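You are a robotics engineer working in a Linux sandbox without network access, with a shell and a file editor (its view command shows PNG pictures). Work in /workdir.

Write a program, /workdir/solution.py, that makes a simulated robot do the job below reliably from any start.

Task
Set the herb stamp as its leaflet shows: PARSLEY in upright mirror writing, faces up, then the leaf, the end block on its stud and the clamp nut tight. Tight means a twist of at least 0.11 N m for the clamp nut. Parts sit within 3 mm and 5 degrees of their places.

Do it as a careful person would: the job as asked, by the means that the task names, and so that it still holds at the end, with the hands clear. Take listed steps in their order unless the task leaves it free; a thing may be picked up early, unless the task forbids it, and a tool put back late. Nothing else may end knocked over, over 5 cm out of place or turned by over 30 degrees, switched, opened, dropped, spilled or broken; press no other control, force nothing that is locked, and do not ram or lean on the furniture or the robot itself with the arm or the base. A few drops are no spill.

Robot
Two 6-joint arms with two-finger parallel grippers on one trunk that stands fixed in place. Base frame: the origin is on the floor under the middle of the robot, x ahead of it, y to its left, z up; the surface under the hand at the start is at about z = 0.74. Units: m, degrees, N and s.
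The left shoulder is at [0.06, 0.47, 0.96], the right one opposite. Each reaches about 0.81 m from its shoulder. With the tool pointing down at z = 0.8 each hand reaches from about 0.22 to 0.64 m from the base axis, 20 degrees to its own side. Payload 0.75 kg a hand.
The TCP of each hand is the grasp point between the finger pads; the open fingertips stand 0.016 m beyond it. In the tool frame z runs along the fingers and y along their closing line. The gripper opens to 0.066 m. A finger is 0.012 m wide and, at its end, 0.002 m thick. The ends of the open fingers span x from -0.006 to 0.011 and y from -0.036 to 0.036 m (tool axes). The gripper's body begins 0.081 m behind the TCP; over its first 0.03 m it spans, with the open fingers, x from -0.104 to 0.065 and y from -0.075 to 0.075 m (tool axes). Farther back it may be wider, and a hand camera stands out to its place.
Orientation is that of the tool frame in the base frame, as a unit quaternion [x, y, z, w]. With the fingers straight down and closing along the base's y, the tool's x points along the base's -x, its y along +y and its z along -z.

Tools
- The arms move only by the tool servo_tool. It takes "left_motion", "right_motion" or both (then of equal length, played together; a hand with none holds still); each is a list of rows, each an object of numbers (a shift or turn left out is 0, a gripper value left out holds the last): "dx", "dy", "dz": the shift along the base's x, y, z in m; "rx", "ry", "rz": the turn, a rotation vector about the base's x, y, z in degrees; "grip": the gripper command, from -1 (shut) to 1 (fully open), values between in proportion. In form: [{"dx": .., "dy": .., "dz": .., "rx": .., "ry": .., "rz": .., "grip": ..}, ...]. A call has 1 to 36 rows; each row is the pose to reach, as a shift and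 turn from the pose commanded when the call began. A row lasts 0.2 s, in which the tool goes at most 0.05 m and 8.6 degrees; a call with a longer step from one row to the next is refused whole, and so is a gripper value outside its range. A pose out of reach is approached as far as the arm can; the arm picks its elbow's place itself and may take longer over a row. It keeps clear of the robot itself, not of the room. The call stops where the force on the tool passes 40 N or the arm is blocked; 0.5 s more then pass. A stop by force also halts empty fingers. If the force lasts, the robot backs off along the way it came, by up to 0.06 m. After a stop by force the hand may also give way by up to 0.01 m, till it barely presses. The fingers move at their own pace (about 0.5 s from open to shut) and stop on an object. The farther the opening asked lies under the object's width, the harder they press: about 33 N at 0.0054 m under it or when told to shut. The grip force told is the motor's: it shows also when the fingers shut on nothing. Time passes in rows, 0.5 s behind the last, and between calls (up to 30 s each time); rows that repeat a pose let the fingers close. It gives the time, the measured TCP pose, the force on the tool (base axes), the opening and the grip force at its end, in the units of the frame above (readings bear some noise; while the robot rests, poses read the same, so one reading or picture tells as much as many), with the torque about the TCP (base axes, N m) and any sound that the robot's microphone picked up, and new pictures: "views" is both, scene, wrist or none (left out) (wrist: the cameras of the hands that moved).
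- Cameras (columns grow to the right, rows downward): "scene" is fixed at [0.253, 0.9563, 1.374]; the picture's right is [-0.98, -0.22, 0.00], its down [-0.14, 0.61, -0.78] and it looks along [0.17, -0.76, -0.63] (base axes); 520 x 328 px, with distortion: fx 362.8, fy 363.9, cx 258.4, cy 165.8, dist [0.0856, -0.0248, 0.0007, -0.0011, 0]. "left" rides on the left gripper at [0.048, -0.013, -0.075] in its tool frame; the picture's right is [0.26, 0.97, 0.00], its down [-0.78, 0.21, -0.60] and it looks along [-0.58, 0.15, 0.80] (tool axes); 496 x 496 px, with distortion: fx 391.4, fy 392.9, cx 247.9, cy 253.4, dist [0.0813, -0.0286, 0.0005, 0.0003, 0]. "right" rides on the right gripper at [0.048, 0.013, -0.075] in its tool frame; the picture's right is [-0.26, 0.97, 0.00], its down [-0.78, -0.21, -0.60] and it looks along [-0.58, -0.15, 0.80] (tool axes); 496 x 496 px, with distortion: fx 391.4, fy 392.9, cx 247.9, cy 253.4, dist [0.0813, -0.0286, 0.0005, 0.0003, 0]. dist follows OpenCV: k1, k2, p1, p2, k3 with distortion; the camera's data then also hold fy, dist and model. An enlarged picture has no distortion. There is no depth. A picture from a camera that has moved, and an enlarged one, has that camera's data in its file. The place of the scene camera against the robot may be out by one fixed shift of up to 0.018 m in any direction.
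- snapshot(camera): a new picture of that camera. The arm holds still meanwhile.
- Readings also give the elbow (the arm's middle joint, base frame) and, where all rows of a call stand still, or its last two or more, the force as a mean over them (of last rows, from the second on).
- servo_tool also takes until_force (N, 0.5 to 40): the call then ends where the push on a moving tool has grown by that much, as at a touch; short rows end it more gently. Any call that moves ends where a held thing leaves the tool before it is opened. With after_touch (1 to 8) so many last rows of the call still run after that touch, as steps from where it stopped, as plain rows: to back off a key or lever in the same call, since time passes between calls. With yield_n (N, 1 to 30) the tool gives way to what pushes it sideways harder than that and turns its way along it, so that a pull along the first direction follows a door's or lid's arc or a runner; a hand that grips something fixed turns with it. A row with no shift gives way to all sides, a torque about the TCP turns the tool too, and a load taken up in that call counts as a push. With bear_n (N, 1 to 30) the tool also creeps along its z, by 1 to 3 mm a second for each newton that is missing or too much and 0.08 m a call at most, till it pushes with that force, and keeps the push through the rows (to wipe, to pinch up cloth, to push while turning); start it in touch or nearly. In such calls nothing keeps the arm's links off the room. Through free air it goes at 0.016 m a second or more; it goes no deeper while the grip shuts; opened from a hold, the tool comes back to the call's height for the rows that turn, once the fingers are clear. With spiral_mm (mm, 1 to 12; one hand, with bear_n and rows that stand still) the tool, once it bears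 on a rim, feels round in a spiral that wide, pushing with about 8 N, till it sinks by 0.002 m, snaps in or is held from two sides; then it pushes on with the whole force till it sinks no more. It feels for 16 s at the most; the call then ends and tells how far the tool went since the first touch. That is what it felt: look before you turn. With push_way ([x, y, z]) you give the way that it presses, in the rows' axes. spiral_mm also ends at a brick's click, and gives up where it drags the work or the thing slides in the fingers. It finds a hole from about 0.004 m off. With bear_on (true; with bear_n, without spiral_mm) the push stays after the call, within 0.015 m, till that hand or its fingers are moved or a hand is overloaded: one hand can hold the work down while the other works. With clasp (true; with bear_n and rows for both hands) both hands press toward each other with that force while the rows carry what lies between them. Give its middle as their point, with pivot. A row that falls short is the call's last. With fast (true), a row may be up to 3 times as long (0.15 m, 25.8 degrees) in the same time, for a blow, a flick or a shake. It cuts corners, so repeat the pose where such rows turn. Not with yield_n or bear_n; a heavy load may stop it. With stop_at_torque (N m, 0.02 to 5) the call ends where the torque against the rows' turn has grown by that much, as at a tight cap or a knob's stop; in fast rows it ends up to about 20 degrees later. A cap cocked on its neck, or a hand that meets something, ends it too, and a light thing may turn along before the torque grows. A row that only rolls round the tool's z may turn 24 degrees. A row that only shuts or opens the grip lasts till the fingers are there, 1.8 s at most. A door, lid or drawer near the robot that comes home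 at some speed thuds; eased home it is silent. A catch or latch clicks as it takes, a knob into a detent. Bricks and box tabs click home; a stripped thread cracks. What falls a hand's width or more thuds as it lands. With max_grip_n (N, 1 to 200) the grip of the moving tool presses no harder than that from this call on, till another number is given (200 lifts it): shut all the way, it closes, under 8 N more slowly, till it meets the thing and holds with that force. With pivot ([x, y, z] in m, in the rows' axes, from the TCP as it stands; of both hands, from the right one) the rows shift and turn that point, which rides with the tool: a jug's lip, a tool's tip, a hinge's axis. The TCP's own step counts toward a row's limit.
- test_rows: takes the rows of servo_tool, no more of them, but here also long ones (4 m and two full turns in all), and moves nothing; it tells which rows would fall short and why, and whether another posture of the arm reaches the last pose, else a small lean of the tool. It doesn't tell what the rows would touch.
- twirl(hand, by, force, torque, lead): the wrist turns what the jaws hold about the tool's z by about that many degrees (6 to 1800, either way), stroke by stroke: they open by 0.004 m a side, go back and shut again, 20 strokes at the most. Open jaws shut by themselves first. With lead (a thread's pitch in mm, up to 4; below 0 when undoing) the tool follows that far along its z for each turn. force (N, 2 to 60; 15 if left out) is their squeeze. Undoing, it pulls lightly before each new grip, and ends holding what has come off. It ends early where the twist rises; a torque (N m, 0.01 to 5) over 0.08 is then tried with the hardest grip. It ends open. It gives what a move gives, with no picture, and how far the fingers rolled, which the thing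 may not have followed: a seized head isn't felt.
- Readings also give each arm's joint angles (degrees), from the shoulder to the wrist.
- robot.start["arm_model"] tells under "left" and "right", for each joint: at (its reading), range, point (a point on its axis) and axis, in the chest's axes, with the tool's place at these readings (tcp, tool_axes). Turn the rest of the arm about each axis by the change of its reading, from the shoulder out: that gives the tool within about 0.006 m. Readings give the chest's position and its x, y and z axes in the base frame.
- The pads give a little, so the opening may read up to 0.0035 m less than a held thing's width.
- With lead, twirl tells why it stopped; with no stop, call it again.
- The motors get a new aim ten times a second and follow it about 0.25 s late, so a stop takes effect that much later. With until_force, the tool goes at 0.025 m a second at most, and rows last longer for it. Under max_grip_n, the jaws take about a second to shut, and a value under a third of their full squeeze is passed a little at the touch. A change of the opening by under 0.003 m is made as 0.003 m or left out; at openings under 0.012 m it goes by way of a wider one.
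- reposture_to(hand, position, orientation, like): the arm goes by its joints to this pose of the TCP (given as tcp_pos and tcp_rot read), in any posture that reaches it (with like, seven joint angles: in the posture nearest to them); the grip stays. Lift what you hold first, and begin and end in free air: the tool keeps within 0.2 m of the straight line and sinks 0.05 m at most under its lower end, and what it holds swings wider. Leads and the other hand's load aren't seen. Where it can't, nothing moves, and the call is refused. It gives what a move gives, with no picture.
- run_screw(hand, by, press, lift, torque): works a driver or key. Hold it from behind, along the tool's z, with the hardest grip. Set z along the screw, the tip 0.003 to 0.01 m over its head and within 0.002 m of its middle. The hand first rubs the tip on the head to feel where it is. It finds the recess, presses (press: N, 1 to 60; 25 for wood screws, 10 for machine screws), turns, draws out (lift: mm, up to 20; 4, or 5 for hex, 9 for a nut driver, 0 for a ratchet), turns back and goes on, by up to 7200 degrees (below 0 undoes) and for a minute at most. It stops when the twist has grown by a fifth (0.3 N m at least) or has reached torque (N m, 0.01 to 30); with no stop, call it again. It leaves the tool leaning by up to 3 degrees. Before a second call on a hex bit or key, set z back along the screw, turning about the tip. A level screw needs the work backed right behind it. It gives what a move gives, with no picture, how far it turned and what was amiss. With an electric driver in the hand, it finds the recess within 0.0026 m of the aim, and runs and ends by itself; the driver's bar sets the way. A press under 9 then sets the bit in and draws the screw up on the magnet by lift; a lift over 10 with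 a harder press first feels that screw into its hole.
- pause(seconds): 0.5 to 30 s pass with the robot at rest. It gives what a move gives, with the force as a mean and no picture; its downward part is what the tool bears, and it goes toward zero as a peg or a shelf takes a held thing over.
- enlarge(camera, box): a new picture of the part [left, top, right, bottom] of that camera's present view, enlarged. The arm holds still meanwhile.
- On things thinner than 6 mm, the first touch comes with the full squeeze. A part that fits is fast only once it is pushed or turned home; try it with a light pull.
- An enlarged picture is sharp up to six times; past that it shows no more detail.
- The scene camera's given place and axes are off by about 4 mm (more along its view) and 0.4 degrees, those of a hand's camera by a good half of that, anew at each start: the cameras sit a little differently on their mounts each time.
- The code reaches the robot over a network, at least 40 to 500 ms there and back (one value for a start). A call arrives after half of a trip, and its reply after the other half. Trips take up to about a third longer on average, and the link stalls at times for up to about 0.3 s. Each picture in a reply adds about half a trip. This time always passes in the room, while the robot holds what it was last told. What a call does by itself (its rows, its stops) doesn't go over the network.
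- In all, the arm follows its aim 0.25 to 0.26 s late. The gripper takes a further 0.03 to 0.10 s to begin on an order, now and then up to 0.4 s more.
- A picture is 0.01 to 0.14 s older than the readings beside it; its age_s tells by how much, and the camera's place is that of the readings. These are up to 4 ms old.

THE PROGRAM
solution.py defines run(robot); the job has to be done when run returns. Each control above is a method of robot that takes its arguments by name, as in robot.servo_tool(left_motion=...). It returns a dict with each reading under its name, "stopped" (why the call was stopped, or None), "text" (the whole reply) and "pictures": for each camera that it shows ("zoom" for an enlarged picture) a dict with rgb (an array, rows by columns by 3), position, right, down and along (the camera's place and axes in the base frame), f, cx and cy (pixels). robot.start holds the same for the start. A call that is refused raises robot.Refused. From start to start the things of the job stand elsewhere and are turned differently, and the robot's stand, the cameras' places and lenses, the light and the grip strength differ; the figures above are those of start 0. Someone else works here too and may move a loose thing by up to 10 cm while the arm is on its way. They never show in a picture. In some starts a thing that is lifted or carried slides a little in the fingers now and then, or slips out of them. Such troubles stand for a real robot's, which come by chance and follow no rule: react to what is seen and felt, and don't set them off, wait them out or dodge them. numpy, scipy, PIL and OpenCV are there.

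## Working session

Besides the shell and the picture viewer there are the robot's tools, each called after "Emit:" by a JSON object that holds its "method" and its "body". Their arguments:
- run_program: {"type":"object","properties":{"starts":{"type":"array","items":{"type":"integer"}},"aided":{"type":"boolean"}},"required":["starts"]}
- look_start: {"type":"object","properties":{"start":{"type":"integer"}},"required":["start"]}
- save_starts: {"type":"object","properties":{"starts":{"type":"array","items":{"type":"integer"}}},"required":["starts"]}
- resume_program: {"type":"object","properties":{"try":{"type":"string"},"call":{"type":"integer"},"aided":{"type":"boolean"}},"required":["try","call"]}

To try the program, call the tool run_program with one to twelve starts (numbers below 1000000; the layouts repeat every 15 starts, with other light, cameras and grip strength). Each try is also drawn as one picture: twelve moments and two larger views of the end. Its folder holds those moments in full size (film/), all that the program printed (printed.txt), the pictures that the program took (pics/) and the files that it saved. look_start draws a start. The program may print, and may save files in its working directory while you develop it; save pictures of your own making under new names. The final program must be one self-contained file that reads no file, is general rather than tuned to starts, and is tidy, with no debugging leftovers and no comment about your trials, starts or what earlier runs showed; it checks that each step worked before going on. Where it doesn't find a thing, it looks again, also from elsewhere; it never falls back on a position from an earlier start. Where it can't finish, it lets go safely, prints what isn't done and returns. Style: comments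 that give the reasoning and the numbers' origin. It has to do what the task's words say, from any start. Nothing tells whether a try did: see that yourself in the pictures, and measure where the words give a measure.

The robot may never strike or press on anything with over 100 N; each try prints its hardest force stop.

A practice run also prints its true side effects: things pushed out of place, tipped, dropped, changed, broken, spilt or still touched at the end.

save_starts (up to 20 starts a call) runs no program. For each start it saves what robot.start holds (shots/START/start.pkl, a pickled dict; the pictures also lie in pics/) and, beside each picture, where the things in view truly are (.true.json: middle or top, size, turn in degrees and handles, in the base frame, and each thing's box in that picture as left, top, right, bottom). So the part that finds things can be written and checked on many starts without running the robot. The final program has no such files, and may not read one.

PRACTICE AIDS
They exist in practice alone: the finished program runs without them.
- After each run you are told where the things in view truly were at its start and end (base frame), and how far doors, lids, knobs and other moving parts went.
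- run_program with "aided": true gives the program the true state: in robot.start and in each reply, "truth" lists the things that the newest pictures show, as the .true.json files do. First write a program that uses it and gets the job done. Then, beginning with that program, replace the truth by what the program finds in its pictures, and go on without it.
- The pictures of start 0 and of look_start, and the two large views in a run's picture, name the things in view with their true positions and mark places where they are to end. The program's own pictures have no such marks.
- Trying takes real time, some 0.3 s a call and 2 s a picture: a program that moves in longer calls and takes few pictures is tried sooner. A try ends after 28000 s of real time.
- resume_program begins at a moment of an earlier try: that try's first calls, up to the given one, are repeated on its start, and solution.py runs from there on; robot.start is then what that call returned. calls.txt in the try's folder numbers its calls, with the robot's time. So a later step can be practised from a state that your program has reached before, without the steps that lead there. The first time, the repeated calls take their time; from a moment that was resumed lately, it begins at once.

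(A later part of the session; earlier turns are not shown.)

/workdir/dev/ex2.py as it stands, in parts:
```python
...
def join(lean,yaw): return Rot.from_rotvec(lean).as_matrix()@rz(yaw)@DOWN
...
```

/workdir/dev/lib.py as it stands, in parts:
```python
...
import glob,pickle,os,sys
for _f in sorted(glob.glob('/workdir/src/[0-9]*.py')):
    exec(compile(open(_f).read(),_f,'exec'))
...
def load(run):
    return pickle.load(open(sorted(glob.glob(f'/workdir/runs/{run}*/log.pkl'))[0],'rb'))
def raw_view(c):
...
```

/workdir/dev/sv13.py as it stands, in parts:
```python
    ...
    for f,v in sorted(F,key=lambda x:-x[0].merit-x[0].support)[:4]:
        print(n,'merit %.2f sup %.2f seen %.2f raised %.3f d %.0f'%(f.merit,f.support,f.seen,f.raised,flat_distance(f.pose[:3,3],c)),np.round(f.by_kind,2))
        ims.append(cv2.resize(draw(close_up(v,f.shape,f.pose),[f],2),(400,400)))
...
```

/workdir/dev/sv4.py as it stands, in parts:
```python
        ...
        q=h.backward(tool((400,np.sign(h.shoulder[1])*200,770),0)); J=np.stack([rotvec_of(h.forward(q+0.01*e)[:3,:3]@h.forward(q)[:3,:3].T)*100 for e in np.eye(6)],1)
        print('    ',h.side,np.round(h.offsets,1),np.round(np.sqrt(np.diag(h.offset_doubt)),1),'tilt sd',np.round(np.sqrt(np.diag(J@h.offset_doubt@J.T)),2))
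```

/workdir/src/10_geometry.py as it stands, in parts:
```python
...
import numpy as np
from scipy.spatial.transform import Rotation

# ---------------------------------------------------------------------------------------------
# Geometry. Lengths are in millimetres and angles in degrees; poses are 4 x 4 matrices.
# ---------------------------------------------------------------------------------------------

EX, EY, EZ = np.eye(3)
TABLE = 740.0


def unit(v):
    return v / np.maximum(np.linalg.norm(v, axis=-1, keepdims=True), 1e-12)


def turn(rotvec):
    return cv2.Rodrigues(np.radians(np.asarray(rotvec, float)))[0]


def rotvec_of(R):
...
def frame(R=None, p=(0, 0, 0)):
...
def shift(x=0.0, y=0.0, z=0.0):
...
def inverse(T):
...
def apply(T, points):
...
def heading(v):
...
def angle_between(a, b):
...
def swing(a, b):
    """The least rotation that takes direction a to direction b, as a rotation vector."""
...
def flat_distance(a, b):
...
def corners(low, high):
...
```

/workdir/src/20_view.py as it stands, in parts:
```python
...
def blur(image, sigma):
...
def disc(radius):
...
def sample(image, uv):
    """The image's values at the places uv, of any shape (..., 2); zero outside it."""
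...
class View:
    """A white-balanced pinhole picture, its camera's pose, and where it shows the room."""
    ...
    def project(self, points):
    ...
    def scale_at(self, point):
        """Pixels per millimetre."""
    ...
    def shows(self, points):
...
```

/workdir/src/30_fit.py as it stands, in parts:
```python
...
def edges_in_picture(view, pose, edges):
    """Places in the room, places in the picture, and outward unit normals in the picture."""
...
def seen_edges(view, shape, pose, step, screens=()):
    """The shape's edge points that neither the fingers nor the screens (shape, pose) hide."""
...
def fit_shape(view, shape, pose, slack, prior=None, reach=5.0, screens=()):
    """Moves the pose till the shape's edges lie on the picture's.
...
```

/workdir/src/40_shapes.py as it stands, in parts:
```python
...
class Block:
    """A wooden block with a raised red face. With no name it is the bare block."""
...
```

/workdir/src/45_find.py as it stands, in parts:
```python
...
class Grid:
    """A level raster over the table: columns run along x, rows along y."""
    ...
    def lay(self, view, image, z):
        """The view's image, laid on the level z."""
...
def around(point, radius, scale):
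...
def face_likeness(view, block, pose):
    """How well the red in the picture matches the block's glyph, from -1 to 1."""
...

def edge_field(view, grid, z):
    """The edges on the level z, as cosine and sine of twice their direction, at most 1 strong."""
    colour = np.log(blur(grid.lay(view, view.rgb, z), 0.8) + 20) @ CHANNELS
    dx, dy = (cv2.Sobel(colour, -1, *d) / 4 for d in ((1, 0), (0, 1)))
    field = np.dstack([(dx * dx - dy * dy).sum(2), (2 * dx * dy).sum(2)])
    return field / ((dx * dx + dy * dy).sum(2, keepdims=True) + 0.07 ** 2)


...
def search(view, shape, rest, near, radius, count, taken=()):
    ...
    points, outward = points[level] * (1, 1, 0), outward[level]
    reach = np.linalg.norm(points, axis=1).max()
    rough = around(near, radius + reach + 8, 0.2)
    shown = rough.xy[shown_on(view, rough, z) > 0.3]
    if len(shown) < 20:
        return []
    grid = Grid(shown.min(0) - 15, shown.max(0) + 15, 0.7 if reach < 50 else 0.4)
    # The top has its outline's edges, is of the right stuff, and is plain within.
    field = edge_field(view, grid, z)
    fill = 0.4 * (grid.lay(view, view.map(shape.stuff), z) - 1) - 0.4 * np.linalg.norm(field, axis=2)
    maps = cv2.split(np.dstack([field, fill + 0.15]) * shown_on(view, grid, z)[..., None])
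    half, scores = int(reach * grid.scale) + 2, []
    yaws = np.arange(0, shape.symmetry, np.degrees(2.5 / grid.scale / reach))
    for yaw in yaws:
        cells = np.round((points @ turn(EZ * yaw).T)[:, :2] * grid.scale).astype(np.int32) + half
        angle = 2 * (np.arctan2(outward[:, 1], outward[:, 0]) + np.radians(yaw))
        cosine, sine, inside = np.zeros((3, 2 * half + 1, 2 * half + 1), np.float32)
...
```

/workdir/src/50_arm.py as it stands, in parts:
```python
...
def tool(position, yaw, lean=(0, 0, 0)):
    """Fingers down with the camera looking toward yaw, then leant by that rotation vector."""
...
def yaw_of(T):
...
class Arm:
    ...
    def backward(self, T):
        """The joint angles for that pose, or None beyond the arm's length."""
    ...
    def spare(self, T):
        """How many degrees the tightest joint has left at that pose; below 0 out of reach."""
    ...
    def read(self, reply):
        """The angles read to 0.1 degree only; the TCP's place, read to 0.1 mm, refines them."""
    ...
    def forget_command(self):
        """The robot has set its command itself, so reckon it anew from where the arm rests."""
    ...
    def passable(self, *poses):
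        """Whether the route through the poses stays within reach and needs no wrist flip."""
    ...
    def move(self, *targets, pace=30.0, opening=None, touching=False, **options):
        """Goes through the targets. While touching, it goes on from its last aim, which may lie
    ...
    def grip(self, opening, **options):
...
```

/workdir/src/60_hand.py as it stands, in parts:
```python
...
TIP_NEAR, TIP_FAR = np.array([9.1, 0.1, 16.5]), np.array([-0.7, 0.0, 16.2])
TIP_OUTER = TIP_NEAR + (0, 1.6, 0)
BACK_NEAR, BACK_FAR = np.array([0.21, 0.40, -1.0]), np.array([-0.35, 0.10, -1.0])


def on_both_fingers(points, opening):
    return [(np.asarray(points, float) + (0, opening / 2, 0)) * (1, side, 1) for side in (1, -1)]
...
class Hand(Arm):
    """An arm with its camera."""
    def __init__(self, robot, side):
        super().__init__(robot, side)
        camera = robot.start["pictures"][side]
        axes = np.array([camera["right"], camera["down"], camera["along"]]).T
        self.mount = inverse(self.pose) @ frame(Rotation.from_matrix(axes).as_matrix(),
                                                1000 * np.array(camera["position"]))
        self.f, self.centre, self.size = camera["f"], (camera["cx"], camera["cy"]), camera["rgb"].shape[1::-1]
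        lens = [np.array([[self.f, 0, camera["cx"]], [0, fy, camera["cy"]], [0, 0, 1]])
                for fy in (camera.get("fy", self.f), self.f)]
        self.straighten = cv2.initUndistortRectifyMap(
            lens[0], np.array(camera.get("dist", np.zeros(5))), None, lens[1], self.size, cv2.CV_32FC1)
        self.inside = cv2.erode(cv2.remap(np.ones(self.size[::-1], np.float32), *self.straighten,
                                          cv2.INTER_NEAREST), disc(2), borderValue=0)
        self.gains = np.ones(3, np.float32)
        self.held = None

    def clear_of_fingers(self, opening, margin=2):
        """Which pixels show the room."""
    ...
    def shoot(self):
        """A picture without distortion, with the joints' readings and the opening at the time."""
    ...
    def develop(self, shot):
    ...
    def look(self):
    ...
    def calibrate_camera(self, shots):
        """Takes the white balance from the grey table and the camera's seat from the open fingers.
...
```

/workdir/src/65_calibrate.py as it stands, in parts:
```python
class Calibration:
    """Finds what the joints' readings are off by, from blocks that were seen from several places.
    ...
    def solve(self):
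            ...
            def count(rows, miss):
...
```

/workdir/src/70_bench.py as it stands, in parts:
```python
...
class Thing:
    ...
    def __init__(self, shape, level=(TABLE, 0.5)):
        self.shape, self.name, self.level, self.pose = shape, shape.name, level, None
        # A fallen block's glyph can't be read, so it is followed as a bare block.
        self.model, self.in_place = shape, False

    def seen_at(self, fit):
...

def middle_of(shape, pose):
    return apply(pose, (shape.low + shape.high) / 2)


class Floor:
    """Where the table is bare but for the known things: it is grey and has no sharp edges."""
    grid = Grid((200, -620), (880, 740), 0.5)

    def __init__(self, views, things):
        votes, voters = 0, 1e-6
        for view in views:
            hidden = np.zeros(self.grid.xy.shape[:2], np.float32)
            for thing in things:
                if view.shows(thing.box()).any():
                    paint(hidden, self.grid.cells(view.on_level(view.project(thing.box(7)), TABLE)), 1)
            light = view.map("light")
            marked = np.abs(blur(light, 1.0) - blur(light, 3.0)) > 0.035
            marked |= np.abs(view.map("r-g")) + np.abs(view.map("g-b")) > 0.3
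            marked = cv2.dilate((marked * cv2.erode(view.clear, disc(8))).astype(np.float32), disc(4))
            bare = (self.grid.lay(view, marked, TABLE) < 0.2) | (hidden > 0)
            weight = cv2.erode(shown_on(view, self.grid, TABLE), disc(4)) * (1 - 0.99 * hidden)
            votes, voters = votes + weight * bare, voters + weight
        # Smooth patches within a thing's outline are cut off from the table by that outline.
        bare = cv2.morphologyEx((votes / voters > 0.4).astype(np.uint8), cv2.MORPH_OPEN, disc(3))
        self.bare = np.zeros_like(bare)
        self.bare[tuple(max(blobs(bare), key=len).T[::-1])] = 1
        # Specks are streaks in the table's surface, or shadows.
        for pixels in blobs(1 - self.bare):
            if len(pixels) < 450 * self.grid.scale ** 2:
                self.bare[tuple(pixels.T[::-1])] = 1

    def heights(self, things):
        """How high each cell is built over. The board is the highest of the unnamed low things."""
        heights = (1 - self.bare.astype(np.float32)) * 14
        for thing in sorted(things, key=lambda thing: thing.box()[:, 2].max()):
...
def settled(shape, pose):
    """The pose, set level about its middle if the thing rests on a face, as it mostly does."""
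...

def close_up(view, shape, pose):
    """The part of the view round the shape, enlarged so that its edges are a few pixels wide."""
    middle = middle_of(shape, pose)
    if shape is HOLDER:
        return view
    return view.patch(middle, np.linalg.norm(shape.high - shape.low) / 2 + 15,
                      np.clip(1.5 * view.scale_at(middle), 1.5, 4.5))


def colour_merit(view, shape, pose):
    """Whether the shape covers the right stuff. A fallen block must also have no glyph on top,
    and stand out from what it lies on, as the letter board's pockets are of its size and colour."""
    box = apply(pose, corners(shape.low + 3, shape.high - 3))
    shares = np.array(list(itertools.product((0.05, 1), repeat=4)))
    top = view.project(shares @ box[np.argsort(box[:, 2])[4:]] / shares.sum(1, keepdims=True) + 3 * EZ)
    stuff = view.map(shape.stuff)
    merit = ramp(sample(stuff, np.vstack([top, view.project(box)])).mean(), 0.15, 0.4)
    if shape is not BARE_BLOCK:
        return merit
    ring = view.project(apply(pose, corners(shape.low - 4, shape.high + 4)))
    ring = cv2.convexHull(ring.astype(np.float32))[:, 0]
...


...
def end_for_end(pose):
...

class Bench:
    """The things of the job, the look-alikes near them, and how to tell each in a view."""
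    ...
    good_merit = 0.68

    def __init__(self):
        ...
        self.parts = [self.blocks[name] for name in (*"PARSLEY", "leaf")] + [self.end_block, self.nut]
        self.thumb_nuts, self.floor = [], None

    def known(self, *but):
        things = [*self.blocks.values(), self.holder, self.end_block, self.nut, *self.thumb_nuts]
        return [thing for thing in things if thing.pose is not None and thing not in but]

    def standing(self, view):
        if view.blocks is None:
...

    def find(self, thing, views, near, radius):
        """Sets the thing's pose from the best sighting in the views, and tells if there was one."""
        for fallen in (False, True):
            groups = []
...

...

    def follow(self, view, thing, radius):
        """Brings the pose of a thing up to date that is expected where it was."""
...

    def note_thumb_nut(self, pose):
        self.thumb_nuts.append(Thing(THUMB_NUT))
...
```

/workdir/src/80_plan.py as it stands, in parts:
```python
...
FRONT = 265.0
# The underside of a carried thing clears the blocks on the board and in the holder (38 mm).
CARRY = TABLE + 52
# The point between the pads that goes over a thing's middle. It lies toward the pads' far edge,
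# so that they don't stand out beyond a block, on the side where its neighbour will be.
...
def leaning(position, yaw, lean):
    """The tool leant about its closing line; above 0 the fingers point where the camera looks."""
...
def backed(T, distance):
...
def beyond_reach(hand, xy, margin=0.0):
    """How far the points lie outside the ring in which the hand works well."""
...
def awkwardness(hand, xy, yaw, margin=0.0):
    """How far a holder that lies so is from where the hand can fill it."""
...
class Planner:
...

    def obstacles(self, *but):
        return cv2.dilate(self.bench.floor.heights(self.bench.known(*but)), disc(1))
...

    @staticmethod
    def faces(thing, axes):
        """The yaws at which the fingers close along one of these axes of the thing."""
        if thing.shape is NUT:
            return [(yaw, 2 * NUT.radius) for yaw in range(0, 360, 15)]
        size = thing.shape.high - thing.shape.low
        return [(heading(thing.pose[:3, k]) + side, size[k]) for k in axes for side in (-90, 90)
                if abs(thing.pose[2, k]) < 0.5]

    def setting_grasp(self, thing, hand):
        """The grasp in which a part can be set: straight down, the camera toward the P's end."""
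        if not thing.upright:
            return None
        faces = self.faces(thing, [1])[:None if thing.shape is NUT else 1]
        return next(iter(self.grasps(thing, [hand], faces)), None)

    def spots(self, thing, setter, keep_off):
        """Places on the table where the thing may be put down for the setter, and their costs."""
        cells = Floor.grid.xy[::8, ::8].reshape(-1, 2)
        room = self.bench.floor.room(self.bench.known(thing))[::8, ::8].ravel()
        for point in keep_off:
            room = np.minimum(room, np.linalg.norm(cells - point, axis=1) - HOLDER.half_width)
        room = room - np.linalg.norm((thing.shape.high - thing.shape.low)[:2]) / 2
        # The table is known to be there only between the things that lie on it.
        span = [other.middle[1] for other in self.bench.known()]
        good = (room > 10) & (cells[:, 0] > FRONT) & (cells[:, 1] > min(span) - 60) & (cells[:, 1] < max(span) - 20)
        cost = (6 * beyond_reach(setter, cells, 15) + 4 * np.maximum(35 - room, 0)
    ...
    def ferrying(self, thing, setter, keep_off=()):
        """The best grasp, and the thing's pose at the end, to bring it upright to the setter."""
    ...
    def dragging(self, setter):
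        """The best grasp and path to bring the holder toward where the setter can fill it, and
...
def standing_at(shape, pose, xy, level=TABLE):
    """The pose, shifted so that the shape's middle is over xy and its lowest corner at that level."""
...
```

```bash
cd /workdir; python - <<'E'
import re
def sub(path,a,b,count=1):
    s=open(path).read(); assert a in s,(path,a); open(path,'w').write(s.replace(a,b,count))
sub('src/45_find.py','''def edge_field(view, grid, z):
    """The edges on the level z, as cosine and sine of twice their direction, at most 1 strong."""
    colour = np.log(blur(grid.lay(view, view.rgb, z), 0.8) + 20) @ CHANNELS''','''def edge_field(rgb):
    """The picture's edges, as cosine and sine of twice their direction, at most 1 strong."""
    colour = np.log(blur(rgb, 0.8) + 20) @ CHANNELS''')
sub('src/45_find.py','field = edge_field(view, grid, z)','field = edge_field(grid.lay(view, view.rgb, z))')
s=open('src/70_bench.py').read()
a=s.index('def close_up('); b=s.index('def colour_merit(')
s=s[:a]+s[b:]
a=s.index('def middle_of('); b=s.index('class Floor:')
s=s[:a]+s[b:]
open('src/70_bench.py','w').write(s)
open('src/45_find.py','a').write('''

def middle_of(shape, pose):
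    return apply(pose, (shape.low + shape.high) / 2)


def close_up(view, shape, pose, margin=15):
    """The part of the view round the shape, enlarged so that its edges are a few pixels wide."""
    middle = middle_of(shape, pose)
    if shape is HOLDER:
        return view
    return view.patch(middle, np.linalg.norm(shape.high - shape.low) / 2 + margin,
                      np.clip(1.5 * view.scale_at(middle), 1.5, 4.5))


def track(view, shape, pose, slack, radius, screens=()):
    """The best fit of a shape that may have shifted by up to radius from that pose."""
    patch, middle = close_up(view, shape, pose, radius + 8), middle_of(shape, pose)
    edges, _ = seen_edges(patch, shape, pose, 1.5 * shape.step, screens)
    starts = [pose]
    if len(edges) >= 12:
        points, _, normal = edges_in_picture(patch, pose, edges)
        twice = np.c_[normal[:, 0] ** 2 - normal[:, 1] ** 2, 2 * normal.prod(1)]
        field = blur(edge_field(patch.rgb) * patch.clear[..., None], 1.5)
        across = turn(swing(view.pose[:3, 2], middle - view.eye)) @ view.pose[:3, :2]
        shifts = around((0, 0), radius, 1.6).xy.reshape(-1, 2) @ across.T
        scores = (sample(field, patch.project(points + shifts[:, None])) * twice).sum((1, 2))
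        for _ in range(3):
            best = shifts[scores.argmax()]
            scores[np.linalg.norm(shifts - best, axis=1) < 2.5] = -np.inf
            starts.append(shift(*best) @ pose)
    fits = [fit_shape(patch, shape, start, slack, pose, screens=screens) for start in starts]
    return max(fits, key=lambda fit: fit.support * min(fit.seen, 0.5 + 0.2 * fit.seen))
''')
s=open('src/70_bench.py').read()
a=s.index('    def follow(self'); b=s.index('    def note_thumb_nut(')
s=s[:a]+'''    def screens(self, thing):
        """The things that may hide part of this one."""
        return [(other.shape, other.pose) for other in self.known(thing, self.holder)
                if other.in_place and (thing is self.holder or thing.in_place)]

    def follow(self, view, thing, radius, screens=()):
        """Brings the pose of a thing up to date that is expected within radius of where it was."""
        fit = track(view, thing.model, thing.pose, (radius, radius, radius / 2, 1, 1, radius / 2), radius,
                    [*screens, *self.screens(thing)])
        if fit.support > 0.7 and fit.seen > 0.2:
            thing.seen_at(right_way_round(view, fit))
            return True
        return self.find(thing, [view], thing.middle, 120)

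'''+s[b:]
s=s.replace('''class Bench:''','''def right_way_round(view, fit):
    """The leaf and the S look much the same when turned end for end, but not from close by."""
    if fit.shape.name in ("leaf", "S"):
        other = fit_shape(close_up(view, fit.shape, fit.pose), fit.shape, end_for_end(fit.pose),
                          (2, 2, 2, 1, 1, 2), reach=3.0)
        return max(fit, other, key=lambda fit: fit.by_kind[GLYPH] + 5 * face_likeness(view, fit.shape, fit.pose))
    return fit


class Bench:''')
s=s.replace('''        self.thumb_nuts, self.floor = [], None
''','''        self.thumb_nuts, self.floor = [], None
        # Where each part belongs, in the holder's axes. The blocks close up from the far end.
        for k, block in enumerate(self.parts[:8]):
            block.seat = shift(HOLDER.channel_x1 - (2 * k + 1) * Block.high[0], 0, HOLDER.floor)
        self.end_block.seat = shift(HOLDER.stud_x - END_BLOCK.hole_x, 0, HOLDER.floor)
        self.nut.seat = shift(HOLDER.stud_x, 0, HOLDER.floor + END_BLOCK.high[2])
''')
s=s.replace('''        self.model, self.in_place = shape, False
''','''        self.model, self.in_place, self.seat = shape, False, None
''')
open('src/70_bench.py','w').write(s)
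E
cat > src/90_job.py <<'E'


# ---------------------------------------------------------------------------------------------
# The job
# ---------------------------------------------------------------------------------------------

# From this far back along the tool, a thing shows whole between the open fingers.
HOVER = 55.0


class Trouble(Exception):
    """A step went wrong in a way that another look and another try may mend."""


class Job:
    def __init__(self, robot):
        self.robot, self.hands = robot, [Hand(robot, side) for side in ("left", "right")]
        self.bench, self.calibration = Bench(), Calibration(self.hands)
        self.planner, self.setter = Planner(self.bench, self.hands), None

    # --- Getting about ---

    def park(self, hand):
        """Takes the hand out of the other's way and out of its sight."""
        place = tool((260, np.sign(hand.shoulder[1]) * 600, 980), 0)
        if np.linalg.norm(hand.pose[:3, 3] - place[:3, 3]) > 40:
            hand.travel(place)

    def travel(self, hand, target, opening=None):
        for other in self.hands:
            if other is not hand:
                self.park(other)
        hand.travel(target, opening)

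    # --- Looking about ---

    def look_over(self, near, radius, height, hands=None):
        """Pictures that together show the table within radius of that point."""
        shots = []
        for hand, pose in self.planner.lookouts(near, radius, height, hands or self.hands):
            self.travel(hand, pose, FULL_OPENING)
            shots.append((hand, hand.shoot()))
        return shots

    def calibrate(self, shots):
        for hand, shot in shots:
            view = hand.develop(shot)
            for fit in self.bench.standing(view):
                self.calibration.add(view, fit, self.bench.blocks[fit.shape.name])
        if self.calibration.sightings:
            self.calibration.solve()

    def survey(self, height):
        """Finds everything on the table. The first time, it also calibrates cameras and arms."""
        bench, shots = self.bench, self.look_over(MIDDLE, WHOLE, height)
        if bench.floor is None:
            for hand in self.hands:
                hand.calibrate_camera([shot for taker, shot in shots if taker is hand])
            self.calibrate(shots)
        views = [hand.develop(shot) for hand, shot in shots]
        for name in bench.in_pockets:
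            bench.find(bench.blocks[name], views, MIDDLE, WHOLE, (False,))
        loose = [thing for thing in (bench.holder, *bench.parts) if not thing.in_place]
        missing = [thing for thing in loose if not bench.find(thing, views, MIDDLE, WHOLE, (False,))]
        for thing in missing:
            thing.pose = None
        for thing in missing:
            bench.find(thing, views, MIDDLE, WHOLE, (True,))
        bench.floor = Floor(views, bench.known())

    def seek(self, thing):
        """Looks for a thing round where it was, and then all over the table."""
        print("Looking for the", thing.name)
        if thing.pose is not None:
            near, thing.pose = thing.middle, None
            for radius, height in ((130, 920), (200, 960)):
                views = [hand.develop(shot) for hand, shot in self.look_over(near, radius, height)]
                if self.bench.find(thing, views, near, radius):
                    return
        for height in (930, 980):
            self.survey(height)
            if thing.pose is not None:
                return
        raise Defeat(f"the {thing.name} is nowhere to be seen")

    def watch(self, hand, thing, radius, view=None):
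        """Looks at the thing from where the hand is."""
        screens = [(hand.held.shape, hand.pose @ hand.hold)] if hand.held else []
        if not self.bench.follow(view or hand.look(), thing, radius, screens):
            raise Lost(thing)

    # --- Handling ---

    def take(self, thing, grasp):
        hand, planned = grasp.hand, thing.pose
        self.travel(hand, backed(grasp.pose(thing), HOVER), grasp.opening)
        for radius, distance in ((12, HOVER), (5, 0), (3, 0), (3, 0)):
            self.watch(hand, thing, radius)
            moved = inverse(planned) @ thing.pose
            if np.linalg.norm(moved[:3, 3]) > 20 or np.linalg.norm(rotvec_of(moved[:3, :3])) > 20:
                raise Trouble(f"the {thing.name} lies otherwise than it seemed to")
            target = grasp.pose(thing)
            miss = np.linalg.norm((inverse(hand.pose) @ backed(target, distance))[:3, 3])
            if distance == 0 and miss < 1.6:
                break
            self.go(hand, *[backed(target, 30)] * (distance > 0), target, pace=12)
        hand.shut()
        give = grasp.width - hand.opening
        if thing is self.bench.nut and give < 0.3:
            self.bench.note_thumb_nut(thing.pose)
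            raise Lost(thing)
        if not -1.5 < give < 3.5:
            raise Trouble(f"the fingers missed the {thing.name}")
        hand.held, hand.hold, hand.room = thing, grasp.hold, grasp.opening

    def go(self, hand, *targets, **options):
        if not hand.passable(hand.pose, *targets):
            raise Trouble("a pose is out of reach")
        if stopped := hand.move(*targets, **options):
            raise Trouble(stopped)

    def look_at_held(self, hand):
        """Measures how the thing sits in the fingers, where it may have slid or turned."""
        thing, view = hand.held, hand.look()
        if hand.opening < 8:
            thing.pose, hand.held = hand.pose @ hand.hold, None
            raise Lost(thing)
        axes = np.kron(np.eye(2), hand.pose[:3, :3])
        slack = axes @ np.diag(np.square([4, 0.7, 4, 0.7, 8, 0.7])) @ axes.T
        fit = track(view, thing.model, hand.pose @ hand.hold, slack, 6)
        if fit.support > 0.6:
            hand.hold = inverse(hand.pose) @ fit.pose
        return view

    def let_go(self, hand):
        thing, hand.held = hand.held, None
        thing.pose = settled(thing.shape, hand.pose @ hand.hold)
        hand.grip(hand.room)
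        self.go(hand, backed(hand.pose, 20), backed(hand.pose, HOVER), pace=15)

    def ferry(self, thing, keep_off=()):
        """Brings a part to a free spot, upright and turned so that the setter can take it."""
        _, grasp, end = self.planner.ferrying(thing, self.setter, keep_off)
        if grasp is None:
            raise Defeat(f"the {thing.name} is out of reach")
        hand, place = grasp.hand, end @ grasp.hold
        self.take(thing, grasp)
        self.travel(hand, shift(z=CARRY - TABLE) @ end)
        self.look_at_held(hand)
        if hand.spare(place @ inverse(hand.hold)) < 1.5:
            place = standing_at(thing.shape, end @ hand.hold, middle_of(thing.shape, place)[:2])
        self.go(hand, shift(z=-0.5) @ place @ inverse(hand.hold), pace=10)
        self.let_go(hand)
        if thing.model is BARE_BLOCK:
            raise Lost(thing)
        self.watch(hand, thing, 8)

    def bring_holder(self):
        """The holder is too heavy to lift at arm's length, so it is drawn over the table."""
        holder, (_, grasp, path, in_the_way) = self.bench.holder, self.planner.dragging(self.setter)
        if grasp is None:
            raise Defeat("the holder is out of reach")
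        for part in in_the_way:
            self.ferry(part, [apply(pose, (x, 0, 0))[:2] for pose in path for x in range(-100, 101, 20)])
        self.take(holder, grasp)
        hand, error = grasp.hand, holder.pose @ inverse(path[0])
        self.go(hand, *[shift(z=error[2, 3] + 0.5) @ pose @ inverse(hand.hold) for pose in path[2::2]], pace=10)
        self.let_go(hand)
        self.inspect(hand, 12)

    # --- Setting the stamp ---

    def choose_setter(self):
        """The hand that does the setting is the one for which the least has to be moved."""
        def toil(hand):
            holder, loose = self.bench.holder, [p for p in self.bench.parts if p.pose is not None and not p.in_place]
            drag = self.planner.dragging(hand)[0] if self.awkward(hand) > 0 else 0
            return 0.4 * drag + 100 * sum(beyond_reach(hand, part.middle[:2]) > 25 for part in loose)
        self.setter = min(self.hands, key=toil)

    def awkward(self, hand):
        return awkwardness(hand, self.bench.holder.pose[:2, 3], heading(self.bench.holder.pose[:3, 0]))

    def inspect(self, hand, radius, new=None):
        """Looks over the stamp and notes which parts are in their places."""
        bench, holder = self.bench, self.bench.holder
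        lookout = holder.pose @ tool((-55, 0, 105), 0)
        if hand.spare(lookout) > 1.5:
            self.travel(hand, lookout, FULL_OPENING)
        view, set_parts = hand.look(), [part for part in bench.parts if part.in_place or part is new]
        for part in set_parts:
            part.in_place, part.pose = True, holder.pose @ part.seat
        self.watch(hand, holder, radius, view)
        for part in set_parts:
            part.pose = holder.pose @ part.seat
        for part in set_parts:
            fit = track(view, part.shape, part.pose, (3, 3, 0.3, 0.5, 0.5, 3), 3, bench.screens(part))
            part.error = inverse(part.pose) @ fit.pose
            print(part.name, np.round(part.error[:3, 3], 1), round(heading(part.error[:3, 0]), 1), round(fit.support, 2), end="; ")
        print()

    def line_up(self, hand, place):
        """Holds the part at that place in the holder's axes, and looks how it has come out."""
        self.go(hand, self.bench.holder.pose @ place @ inverse(hand.hold), pace=12)
        self.watch(hand, self.bench.holder, 3, self.look_at_held(hand))

    def held_in_holder(self, hand):
        return inverse(self.bench.holder.pose) @ hand.pose @ hand.hold

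    def feel_in(self, hand):
        hand.read(self.robot.servo_tool(**{hand.side + "_motion": [{}] * 3}, bear_n=5, spiral_mm=3))
        hand.forget_command()

    def set_part(self, part, grasp):
        hand, holder = self.setter, self.bench.holder
        self.take(part, grasp)
        block = isinstance(part.shape, Block)
        entry = shift(x=-6 * block) @ part.seat
        entry[2, 3] = HOLDER.rim if block else HOLDER.stud_top
        self.travel(hand, holder.pose @ shift(z=CARRY - TABLE - entry[2, 3]) @ entry @ inverse(hand.hold))
        self.watch(hand, holder, 8, self.look_at_held(hand))
        self.line_up(hand, shift(z=3) @ entry)
        for _ in range(5):
            miss = self.held_in_holder(hand)[:2, 3] - entry[:2, 3]
            if np.linalg.norm(miss * (0.15 if block else 1, 1)) < 0.5:
                break
            self.go(hand, holder.pose @ shift(z=2) @ entry @ inverse(hand.hold))
        depth = 3 if part is self.bench.nut else entry[2, 3] - HOLDER.floor
        self.go(hand, holder.pose @ shift(z=-min(depth, 6) - 1) @ entry @ inverse(hand.hold), pace=3, touching=True)
        if self.held_in_holder(hand)[2, 3] > entry[2, 3] - 2:
            self.feel_in(hand)
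        if block:
            self.go(hand, holder.pose @ shift(x=2) @ part.seat @ inverse(hand.hold), pace=3, touching=True)
        elif part is self.bench.end_block:
            self.go(hand, holder.pose @ shift(z=-1) @ part.seat @ inverse(hand.hold), pace=4, touching=True)
        else:
            self.tighten(hand)
        self.let_go(hand)
        self.inspect(hand, 5, part)

    def tighten(self, hand):
        for _ in range(12):
            reply = self.robot.twirl(hand=hand.side, by=360, force=15, torque=0.2, lead=1.25)
            hand.read(reply)
            hand.forget_command()
            hand.look()
            print(reply["stopped"], reply["fingers rolled"], hand.pose[:3, 3], reply[hand.side + "_torque"])
            if reply["stopped"]:
                break

    def step(self):
        """Does the next thing that is to be done, and tells whether anything was."""
        bench = self.bench
        if bench.holder.pose is None:
            self.seek(bench.holder)
        if self.setter is None:
            self.choose_setter()
        part = next((part for part in bench.parts if not part.in_place), None)
        if part is None:
            return False
        if self.awkward(self.setter) > 10:
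            self.bring_holder()
        elif part.pose is None:
            self.seek(part)
        else:
            grasp = self.planner.setting_grasp(part, self.setter)
            if grasp is None or grasp.cost > 150:
                self.ferry(part)
            else:
                self.set_part(part, grasp)
        return True

    def work(self):
        self.survey(980)
        for _ in range(60):
            try:
                if not self.step():
                    return
            except Trouble as trouble:
                print(trouble)
                self.recover(trouble)

    def recover(self, trouble):
        for hand in self.hands:
            if hand.held:
                raise Defeat("held")
            if hand.pose[2, 3] < TABLE + 60:
                hand.grip(min(hand.opening + 15, FULL_OPENING))
                hand.move(backed(hand.pose, HOVER), pace=12)
        if isinstance(trouble, Lost):
            self.seek(trouble.thing)


class Lost(Trouble):
    def __init__(self, thing):
        super().__init__(f"the {thing.name} is not where it was")
        self.thing = thing


class Defeat(Exception):
    """The job can't be finished."""


def run(robot):
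    job = Job(robot)
    try:
        job.work()
    except Defeat as defeat:
        print("Not done:", defeat)
    for hand in job.hands:
        job.park(hand)
E
python - <<'E'
def sub(path,a,b,count=1):
    s=open(path).read(); assert a in s,(path,a); open(path,'w').write(s.replace(a,b,count))
import os; os.chdir('/workdir')
sub('src/70_bench.py','''    def find(self, thing, views, near, radius):
        """Sets the thing's pose from the best sighting in the views, and tells if there was one."""
        for fallen in (False, True):''','''    def find(self, thing, views, near, radius, postures=(False, True)):
        """Sets the thing's pose from the best sighting in the views, and tells if there was one."""
        for fallen in postures:''')
sub('src/60_hand.py','''        self.held = None
''','''        # The thing in the fingers, its pose in the tool's axes, and the opening that frees it.
        self.held, self.hold, self.room = None, None, FULL_OPENING

    def shut(self):
        self.grip(0)

    def raised(self, T):
        """The pose, lifted till a held thing or the empty fingertips pass over all that lies about."""
        if self.held:
            lack = CARRY - apply(T @ self.hold, corners(self.held.shape.low, self.held.shape.high))[:, 2].min()
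        else:
            lack = CARRY + 15 - apply(T, TIP_FAR)[2]
        return shift(z=max(lack, 0)) @ T

    def tucked(self, T):
        """The pose high up and close in, in line with T, from which the arm gets anywhere."""
        bearing, roll = self.bearing(T[:3, 3]), np.clip(self.backward(T)[5], -160, 160)
        return tool(self.shoulder * (1, 1, 0) + turn(EZ * bearing) @ (360, 0, 930), bearing - roll)

    def travel(self, target, opening=None):
        if self.spare(target) < 0.5:
            raise Trouble("a pose is out of reach")
        start, end = self.raised(self.pose), self.raised(target)
        for way in ([start, end], [start, self.tucked(self.pose), self.tucked(target), end],
                    [self.tucked(self.pose), self.tucked(target)]):
            way = [T for T in way if min(np.linalg.norm(T - U) for U in (self.pose, target)) > 3] + [target]
            if self.passable(self.pose, *way):
                if stopped := self.move(*way, opening=opening):
                    raise Trouble(stopped)
                return
        raise Trouble("there is no way to a pose")
''')
sub('src/80_plan.py','''# The underside of a carried thing clears the blocks on the board and in the holder (38 mm).
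CARRY = TABLE + 52
''','''# The middle of the table in front of the robot, and a radius that takes in all that it can reach.
MIDDLE, WHOLE = np.array([520.0, 100.0, TABLE]), 650.0
''')
sub('src/60_hand.py','''BACK_NEAR, BACK_FAR = np.array([0.21, 0.40, -1.0]), np.array([-0.35, 0.10, -1.0])
''','''BACK_NEAR, BACK_FAR = np.array([0.21, 0.40, -1.0]), np.array([-0.35, 0.10, -1.0])
# The underside of a carried thing clears the blocks on the board and in the holder (38 mm).
CARRY = TABLE + 52
''')
sub('src/80_plan.py','''    def obstacles(self, *but):''','''    @staticmethod
    def lookouts(near, radius, height, hands):
        """A few hands and poses at that height, whose views cover the table round a point."""
        cells = Grid((260, -480), (800, 660), 0.05).points(TABLE + 15).reshape(-1, 3)
        cells = cells[np.linalg.norm((cells - near)[:, :2], axis=1) < radius]
        cells = cells[np.min([np.linalg.norm((cells - hand.shoulder)[:, :2], axis=1) for hand in hands], 0) < 745]
        choices, covers = [], []
        for hand in hands:
            clear = cv2.erode(hand.clear_of_fingers(FULL_OPENING), disc(25), borderValue=0)
            for bearing, out, roll, lean in itertools.product(range(-90, 91, 10), range(240, 600, 50),
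                                                              range(-50, 51, 25), (-20, -5, 10)):
                T = leaning(hand.shoulder * (1, 1, 0) + turn(EZ * bearing) @ (out, 0, height), bearing + roll, lean)
                if 240 < T[0, 3] < 600 and flat_distance(T[:3, 3], near) < radius + 250 and hand.spare(T) > 3:
                    view = View(None, hand.f, hand.centre, T @ hand.mount, clear)
                    far = np.linalg.norm(cells - view.eye, axis=1)
                    choices.append((hand, T))
                    covers.append(view.shows(cells) & (far < 430) & (view.eye[2] - cells[:, 2] > 0.7 * far))
        covers, chosen = np.array(covers), []
        while choices and covers.sum(1).max() >= 8:
            best = covers.sum(1).argmax()
            chosen.append(choices[best])
            covers = covers & ~covers[best]
        # The right hand goes first, and each works from the middle toward its own side.
        return sorted(chosen, key=lambda pair: (pair[0].shoulder[1], pair[1][1, 3] * pair[0].shoulder[1]))

    def obstacles(self, *but):''')
E
python - <<'E'
import sys; sys.path.insert(0,'/workdir/dev')
from lib import *
start=pickle.load(open('/workdir/shots/0/start.pkl','rb'))
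class Fake:
    def __init__(s,start): s.start=start
for s in('left','right'):
    h=Hand(Fake(start),s); print(h.signs,h.backward(tool((400,h.shoulder[1],900),30)))
E
```

```text
[-1.  1.  1. -1.  1. -1.] [ 0.00000000e+00  4.52676447e+00  1.16507283e+02 -2.04721317e-15
  5.89659530e+01 -3.00000000e+01]
[1. 1. 1. 1. 1. 1.] [ 0.00000000e+00  4.52676447e+00  1.16507283e+02 -2.04721317e-15
  5.89659530e+01 -3.00000000e+01]
```

```bash
cd /workdir; python - <<'E'
s=open('src/90_job.py').read()
a=s.index('class Trouble(Exception):'); b=s.index('class Job:')
s=s[:a]+s[b:]
a=s.index('class Lost(Trouble):'); b=s.index('def run(robot):')
s=s[:a]+s[b:]
open('src/90_job.py','w').write(s)
g=open('src/10_geometry.py').read()
g=g.replace('''from scipy.spatial.transform import Rotation

''','''from scipy.spatial.transform import Rotation


class Trouble(Exception):
    """A step went wrong in a way that another look and another try may mend."""


class Lost(Trouble):
    def __init__(self, thing):
        super().__init__(f"the {thing.name} is not where it was")
        self.thing = thing


class Defeat(Exception):
    """The job can't be finished."""


''',1)
open('src/10_geometry.py','w').write(g)
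E
cat > dev/trailer.py <<'E'


# ===== development harness (not part of the final program) =====
import os, pickle, sys, time, traceback, functools
RESUME = None
class _Rec:
    def __init__(s, robot, replay=()):
        s.r, s.replay, s.log, s.truth = robot, list(replay), [], {}
        s.Refused = getattr(robot, 'Refused', RuntimeError)
        s.start = s.take('start', {}, s.replay.pop(0)[2] if s.replay else robot.start)
    def take(s, name, kw, r):
        s.log.append((name, kw, r)); s.time = r.get('time_s')
        for t in r.get('truth') or []: s.truth[t['name']] = t
        if r.get('stopped'): _say('STOP', r['stopped'][:110])
        return {k: v for k, v in r.items() if k != 'truth'}
    def __getattr__(s, name):
        def f(**kw):
            if s.replay:
                n, k, r = s.replay.pop(0)
                assert n == name, (n, name)
            elif s.r is None: raise SystemExit('end of log')
            else: r = getattr(s.r, name)(**kw)
            return s.take(name, kw, r)
        return f
_D = dict(depth=0, rec=None, out=None, dir='.')
def _fmt(x):
    if isinstance(x, Thing): return x.name
    if isinstance(x, Hand): return x.side
    if isinstance(x, Grasp): return 'grasp(%s w%.0f lean%d skew%d along%d cost%.0f)' % (x.hand.side, x.width, x.lean, x.skew, x.along, x.cost)
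    if isinstance(x, np.ndarray) and x.shape == (4, 4):
        if x[2, 2] < -0.3: return '[%.1f %.1f %.1f|y%.1f l%.1f]' % (*x[:3, 3], yaw_of(x), angle_between(x[:3, 2], -EZ))
        return '[%.1f %.1f %.1f|%.1f %.1f %.1f]' % (*x[:3, 3], *Rotation.from_matrix(x[:3, :3]).as_euler('xyz', degrees=True))
    if isinstance(x, np.ndarray): return np.array2string(x, precision=1, suppress_small=True, threshold=12)
    if isinstance(x, float): return '%.2f' % x
    if isinstance(x, (list, tuple)): return '(' + ' '.join(map(_fmt, x)) + ')' if len(x) < 6 else '(%d)' % len(x)
    return type(x).__name__ if isinstance(x, View) else str(x)
def _say(*a):
    rec = _D['rec']
    _D['out'].write('%4d %s%s\n' % (len(rec.log) - 1 if rec else 0, ' ' * _D['depth'], ' '.join(map(_fmt, a)))); _D['out'].flush()
def _true(thing):
    for n, t in _D['rec'].truth.items():
        if n in (thing.name, 'stamp ' + thing.name, thing.name + ' block', 'letter %s block' % thing.name.lower()):
            return 'true %s y%.0f t%.0f' % (np.round(np.array(t['centre']) * 1000).astype(int), t['yaw'], t['tilt'])
    return ''
def _trace(cls, name, after=None, before=True):
    f = getattr(cls, name)
    @functools.wraps(f)
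    def g(self, *a, **k):
        if before: _say(name, *a, *k.values())
        _D['depth'] += 1
        try:
            r = f(self, *a, **k)
            if after: after(self, r, *a, **k)
            return r
        finally: _D['depth'] -= 1
    setattr(cls, name, g)
def _overlay(view, fit, screens, tag):
    p = close_up(view, fit.shape, fit.pose); z = 2
    im = cv2.resize(np.clip(p.rgb[..., ::-1], 0, 255).astype(np.uint8), None, fx=z, fy=z, interpolation=cv2.INTER_CUBIC)
    e, _ = seen_edges(p, fit.shape, fit.pose, max(fit.shape.step, 3 / p.scale_at(fit.pose[:3, 3])), screens)
    for uv, k in zip(p.project(apply(fit.pose, e[:, :3])), e[:, 9]):
        cv2.circle(im, tuple(np.round(((uv + 0.5) * z - 0.5) * 4).astype(int).tolist()), 4, [(0, 255, 0), (255, 0, 255), (255, 255, 0), (0, 255, 255), (255, 0, 0)][int(k)], -1, cv2.LINE_AA, 2)
    im = im[::-1, ::-1].copy(); cv2.putText(im, '%s %.2f' % (tag, fit.support), (4, 18), 0, 0.6, (0, 255, 0), 2)
    cv2.imwrite('%s/fits/%s.jpg' % (_D['dir'], tag), im)
_track, _run = track, run
def track(view, shape, pose, slack, radius, screens=()):
    fit = _track(view, shape, pose, slack, radius, screens); d = inverse(pose) @ fit.pose
    _say('track', shape.name, 'sup %.2f seen %.2f' % (fit.support, fit.seen), 'd', d, '->', fit.pose)
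    _overlay(view, fit, screens, '%04d_%s' % (len(_D['rec'].log) - 1, str(shape.name).replace(' ', '')))
    return fit
def print(*a, **k):
    _say('PRINT', ' '.join(map(str, a))); __import__('builtins').print(*a, **k)
for _n in [n for n, f in vars(Job).items() if callable(f) and n[0] != '_' and n not in ('park', 'travel', 'go', 'step', 'work', 'awkward', 'held_in_holder', 'watch', 'look_at_held', 'calibrate')]: _trace(Job, _n)
_trace(Job, 'watch', lambda s, r, hand, thing, *a, **k: _say('seen', thing.name, thing.middle, 'y%.1f' % heading(thing.pose[:3, 0]), _true(thing)), False)
_trace(Job, 'look_at_held', lambda s, r, hand: _say('hold', inverse(frame(DOWN)) @ hand.hold, 'w%.1f' % hand.opening, 'at', hand.pose @ hand.hold, _true(hand.held)), False)
_trace(Job, 'held_in_holder', lambda s, r, hand: _say('rel', r), False)
_trace(Job, 'calibrate', lambda s, r, *a: [_say('offsets', h.side, h.offsets, np.sqrt(np.diag(getattr(h, 'offset_doubt', np.eye(6))))) for h in s.hands], False)
_trace(Job, 'survey', lambda s, r, *a: [_say(t.name, 'None' if t.pose is None else t.middle, '' if t.pose is None else 'y%.0f up%.1f' % (heading(t.pose[:3, 0]), t.pose[2, 2]), _true(t)) for t in [s.bench.holder, *s.bench.parts]], False)
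_trace(Arm, 'move', lambda s, r, *T, **k: _say('move', s.side[0], T[-1], 'off', s.pose[:3, 3] - T[-1][:3, 3], 'F', s.force, 'w%.1f' % s.opening), False)
_trace(Arm, 'grip', lambda s, r, o, **k: _say('grip', o, 'w%.1f f%.0f' % (s.opening, s.squeeze), s.pose), False)
def run(robot, replay=(), where='.'):
    os.makedirs(where + '/fits', exist_ok=True); _D.update(out=open(where + '/trace.txt', 'w'), dir=where); t0 = time.time(); c0 = time.process_time()
    if RESUME: replay = pickle.load(open(RESUME[0] + '/log.pkl', 'rb'))[:RESUME[1] + 1]
    rec = _D['rec'] = _Rec(robot, replay)
    try: _run(rec)
    except Exception: print(traceback.format_exc()[-900:])
    finally:
        if robot is not None:
            rec.snapshot(camera='scene'); pickle.dump(rec.log, open('log.pkl', 'wb'))
        print('calls %d sim %.0f real %.0f cpu %.0f' % (len(rec.log), rec.time, time.time() - t0, time.process_time() - c0))
E
cat > build.py <<'E'
"""python build.py [dev [RUN CALL]] : writes solution.py from src/"""
import glob,sys
s=''.join(open(f).read() for f in sorted(glob.glob('/workdir/src/[0-9]*.py')))
if sys.argv[1:]:
    t=open('/workdir/dev/trailer.py').read()
    if sys.argv[2:]: t=t.replace('RESUME = None','RESUME = (%r, %d)'%(glob.glob('/workdir/runs/%s*'%sys.argv[2])[0],int(sys.argv[3])))
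    s+=t
compile(s,'solution.py','exec'); open('/workdir/solution.py','w').write(s); print(s.count('\n'),'lines')
E
cat > dev/replay.py <<'E'
"""python replay.py RUN : runs the present sources against that run's log; trace in /workdir/tmp/re"""
import glob,sys,pickle
exec(compile(''.join(open(f).read() for f in sorted(glob.glob('/workdir/src/[0-9]*.py')))+open('/workdir/dev/trailer.py').read(),'/workdir/solution.py','exec'))
run(None,pickle.load(open(glob.glob('/workdir/runs/%s*'%sys.argv[1])[0]+'/log.pkl','rb')),'/workdir/tmp/re')
E
python build.py dev; cd dev; OMP_NUM_THREADS=1 python pl1.py 1 3 6 8 12 14
```

```text
1908 lines
1 left costs [683, 862] ferries 6 drag by left lean 20 along 0 way [] awk 0 t 3 A:l0/4 L:r5/117 E:l15/100 Y:l15/104 end :l20/88 clam:r5/140 t 10
3 left costs [591, 1026] ferries 5 drag by right lean 0 along 0 way [] awk 2 t 3 P:l35/91 A:l45/142 R:l40/157 S:l20/59 E:l45/216 t 9
6 left costs [514, 1016] ferries 4 drag by right lean -10 along 0 way ['R'] awk 0 t 3 S:l5/64 E:l-20/102 end :r35/185 clam:l-30/114 t 8
8 left costs [227, 1029] ferries 2 drag by left lean 0 along 0 way [] awk 0 t 3 leaf:l35/175 end :r10/157 t 3
12 right costs [993, 911] ferries 8 drag by right lean 30 along 60 way [] awk 0 t 3 P:l0/85 R:l0/184 S:r20/67 L:l20/158 E:l25/192 Y:l30/162 clam:l0/123 t 12
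14 left costs [600, 932] ferries 6 t 2 P:l20/78 A:l15/109 L:l35/103 Y:l-25/91 clam:r0/70 t 8
```

Emit:
{"method": "run_program", "body": {"starts": [8], "aided": true}}

```text
start 8: the program crashed; ended at 296 s after 96 calls; force stops 0; side effects: st p is still touched; picture: runs/016_start8/film.png
truly, at the start (base frame, m): stamp holder middle [0.327, -0.011, 0.758], turned 83.0 degrees; letter e block middle [0.471, 0.503, 0.755], turned 5.0 degrees; letter s block middle [0.47, 0.116, 0.755], turned -27.0 degrees; letter a block middle [0.532, 0.475, 0.755], turned -34.0 degrees; letter p block middle [0.56, 0.181, 0.755], turned -139.0 degrees; leaf block middle [0.712, 0.416, 0.755], turned 39.0 degrees; letter y block middle [0.506, 0.198, 0.755], turned 45.0 degrees; letter r block middle [0.309, 0.264, 0.755], turned -154.0 degrees; letter l block middle [0.38, 0.167, 0.755], turned 44.0 degrees; end block middle [0.495, -0.078, 0.748], turned -115.0 degrees; clamp nut middle [0.437, 0.023, 0.746], turned -15.0 degrees; thumb nut middle [0.444, -0.22, 0.747], turned -90.0 degrees; letter t block middle [0.539, 0.329, 0.763], turned -90.0 degrees; letter f block middle [0.487, 0.413, 0.763], turned -90.0 degrees; letter board middle [0.539, 0.35, 0.746], turned -90.0 degrees; letter v block middle [0.591, 0.287, 0.763], turned -90.0 degrees
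truly, at the end (base frame, m): stamp holder middle [0.337, 0.076, 0.758], turned 83.0 degrees; letter e block middle [0.471, 0.503, 0.755], turned 5.0 degrees; letter a block middle [0.532, 0.475, 0.755], turned -34.0 degrees; letter p block middle [0.255, 0.601, 0.971], turned 0.0 degrees; leaf block middle [0.712, 0.416, 0.755], turned 39.0 degrees; letter r block middle [0.309, 0.264, 0.755], turned -154.0 degrees; letter l block middle [0.421, 0.163, 0.755], turned 40.0 degrees; clover die middle [0.459, -0.59, 0.747], turned -90.0 degrees; ribbon die middle [0.449, -0.51, 0.747], turned -90.0 degrees; square die middle [0.464, -0.67, 0.747], turned -90.0 degrees; piston middle [0.541, -0.555, 0.753], turned -90.0 degrees; bridge bar middle [0.439, -0.355, 0.746], turned -87.0 degrees; clay slug middle [0.629, -0.615, 0.767], turned -90.0 degrees; extruder barrel middle [0.629, -0.52, 0.78], turned -90.0 degrees; letter board middle [0.539, 0.35, 0.746], turned -90.0 degrees
the holder is not where it was
Looking for the holder

the holder is not where it was
Not done: held
Traceback (most recent call last):
  File "solution.py", line 1908, in run
    print('calls %d sim %.0f real %.0f cpu %.0f' % (len(rec.log), rec.time, time.time() - t0, time.process_time() - c0))
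          ~~~~~~~~~~~~~~~~~~~~~~~~~~~~~~~~~~~~~~~^~~~~~~~~~~~~~~~~~~~~~~~~~~~~~~~~~~~~~~~~~~~~~~~~~~~~~~~~~~~~~~~~~~~~~
TypeError: must be real number, not NoneType
```

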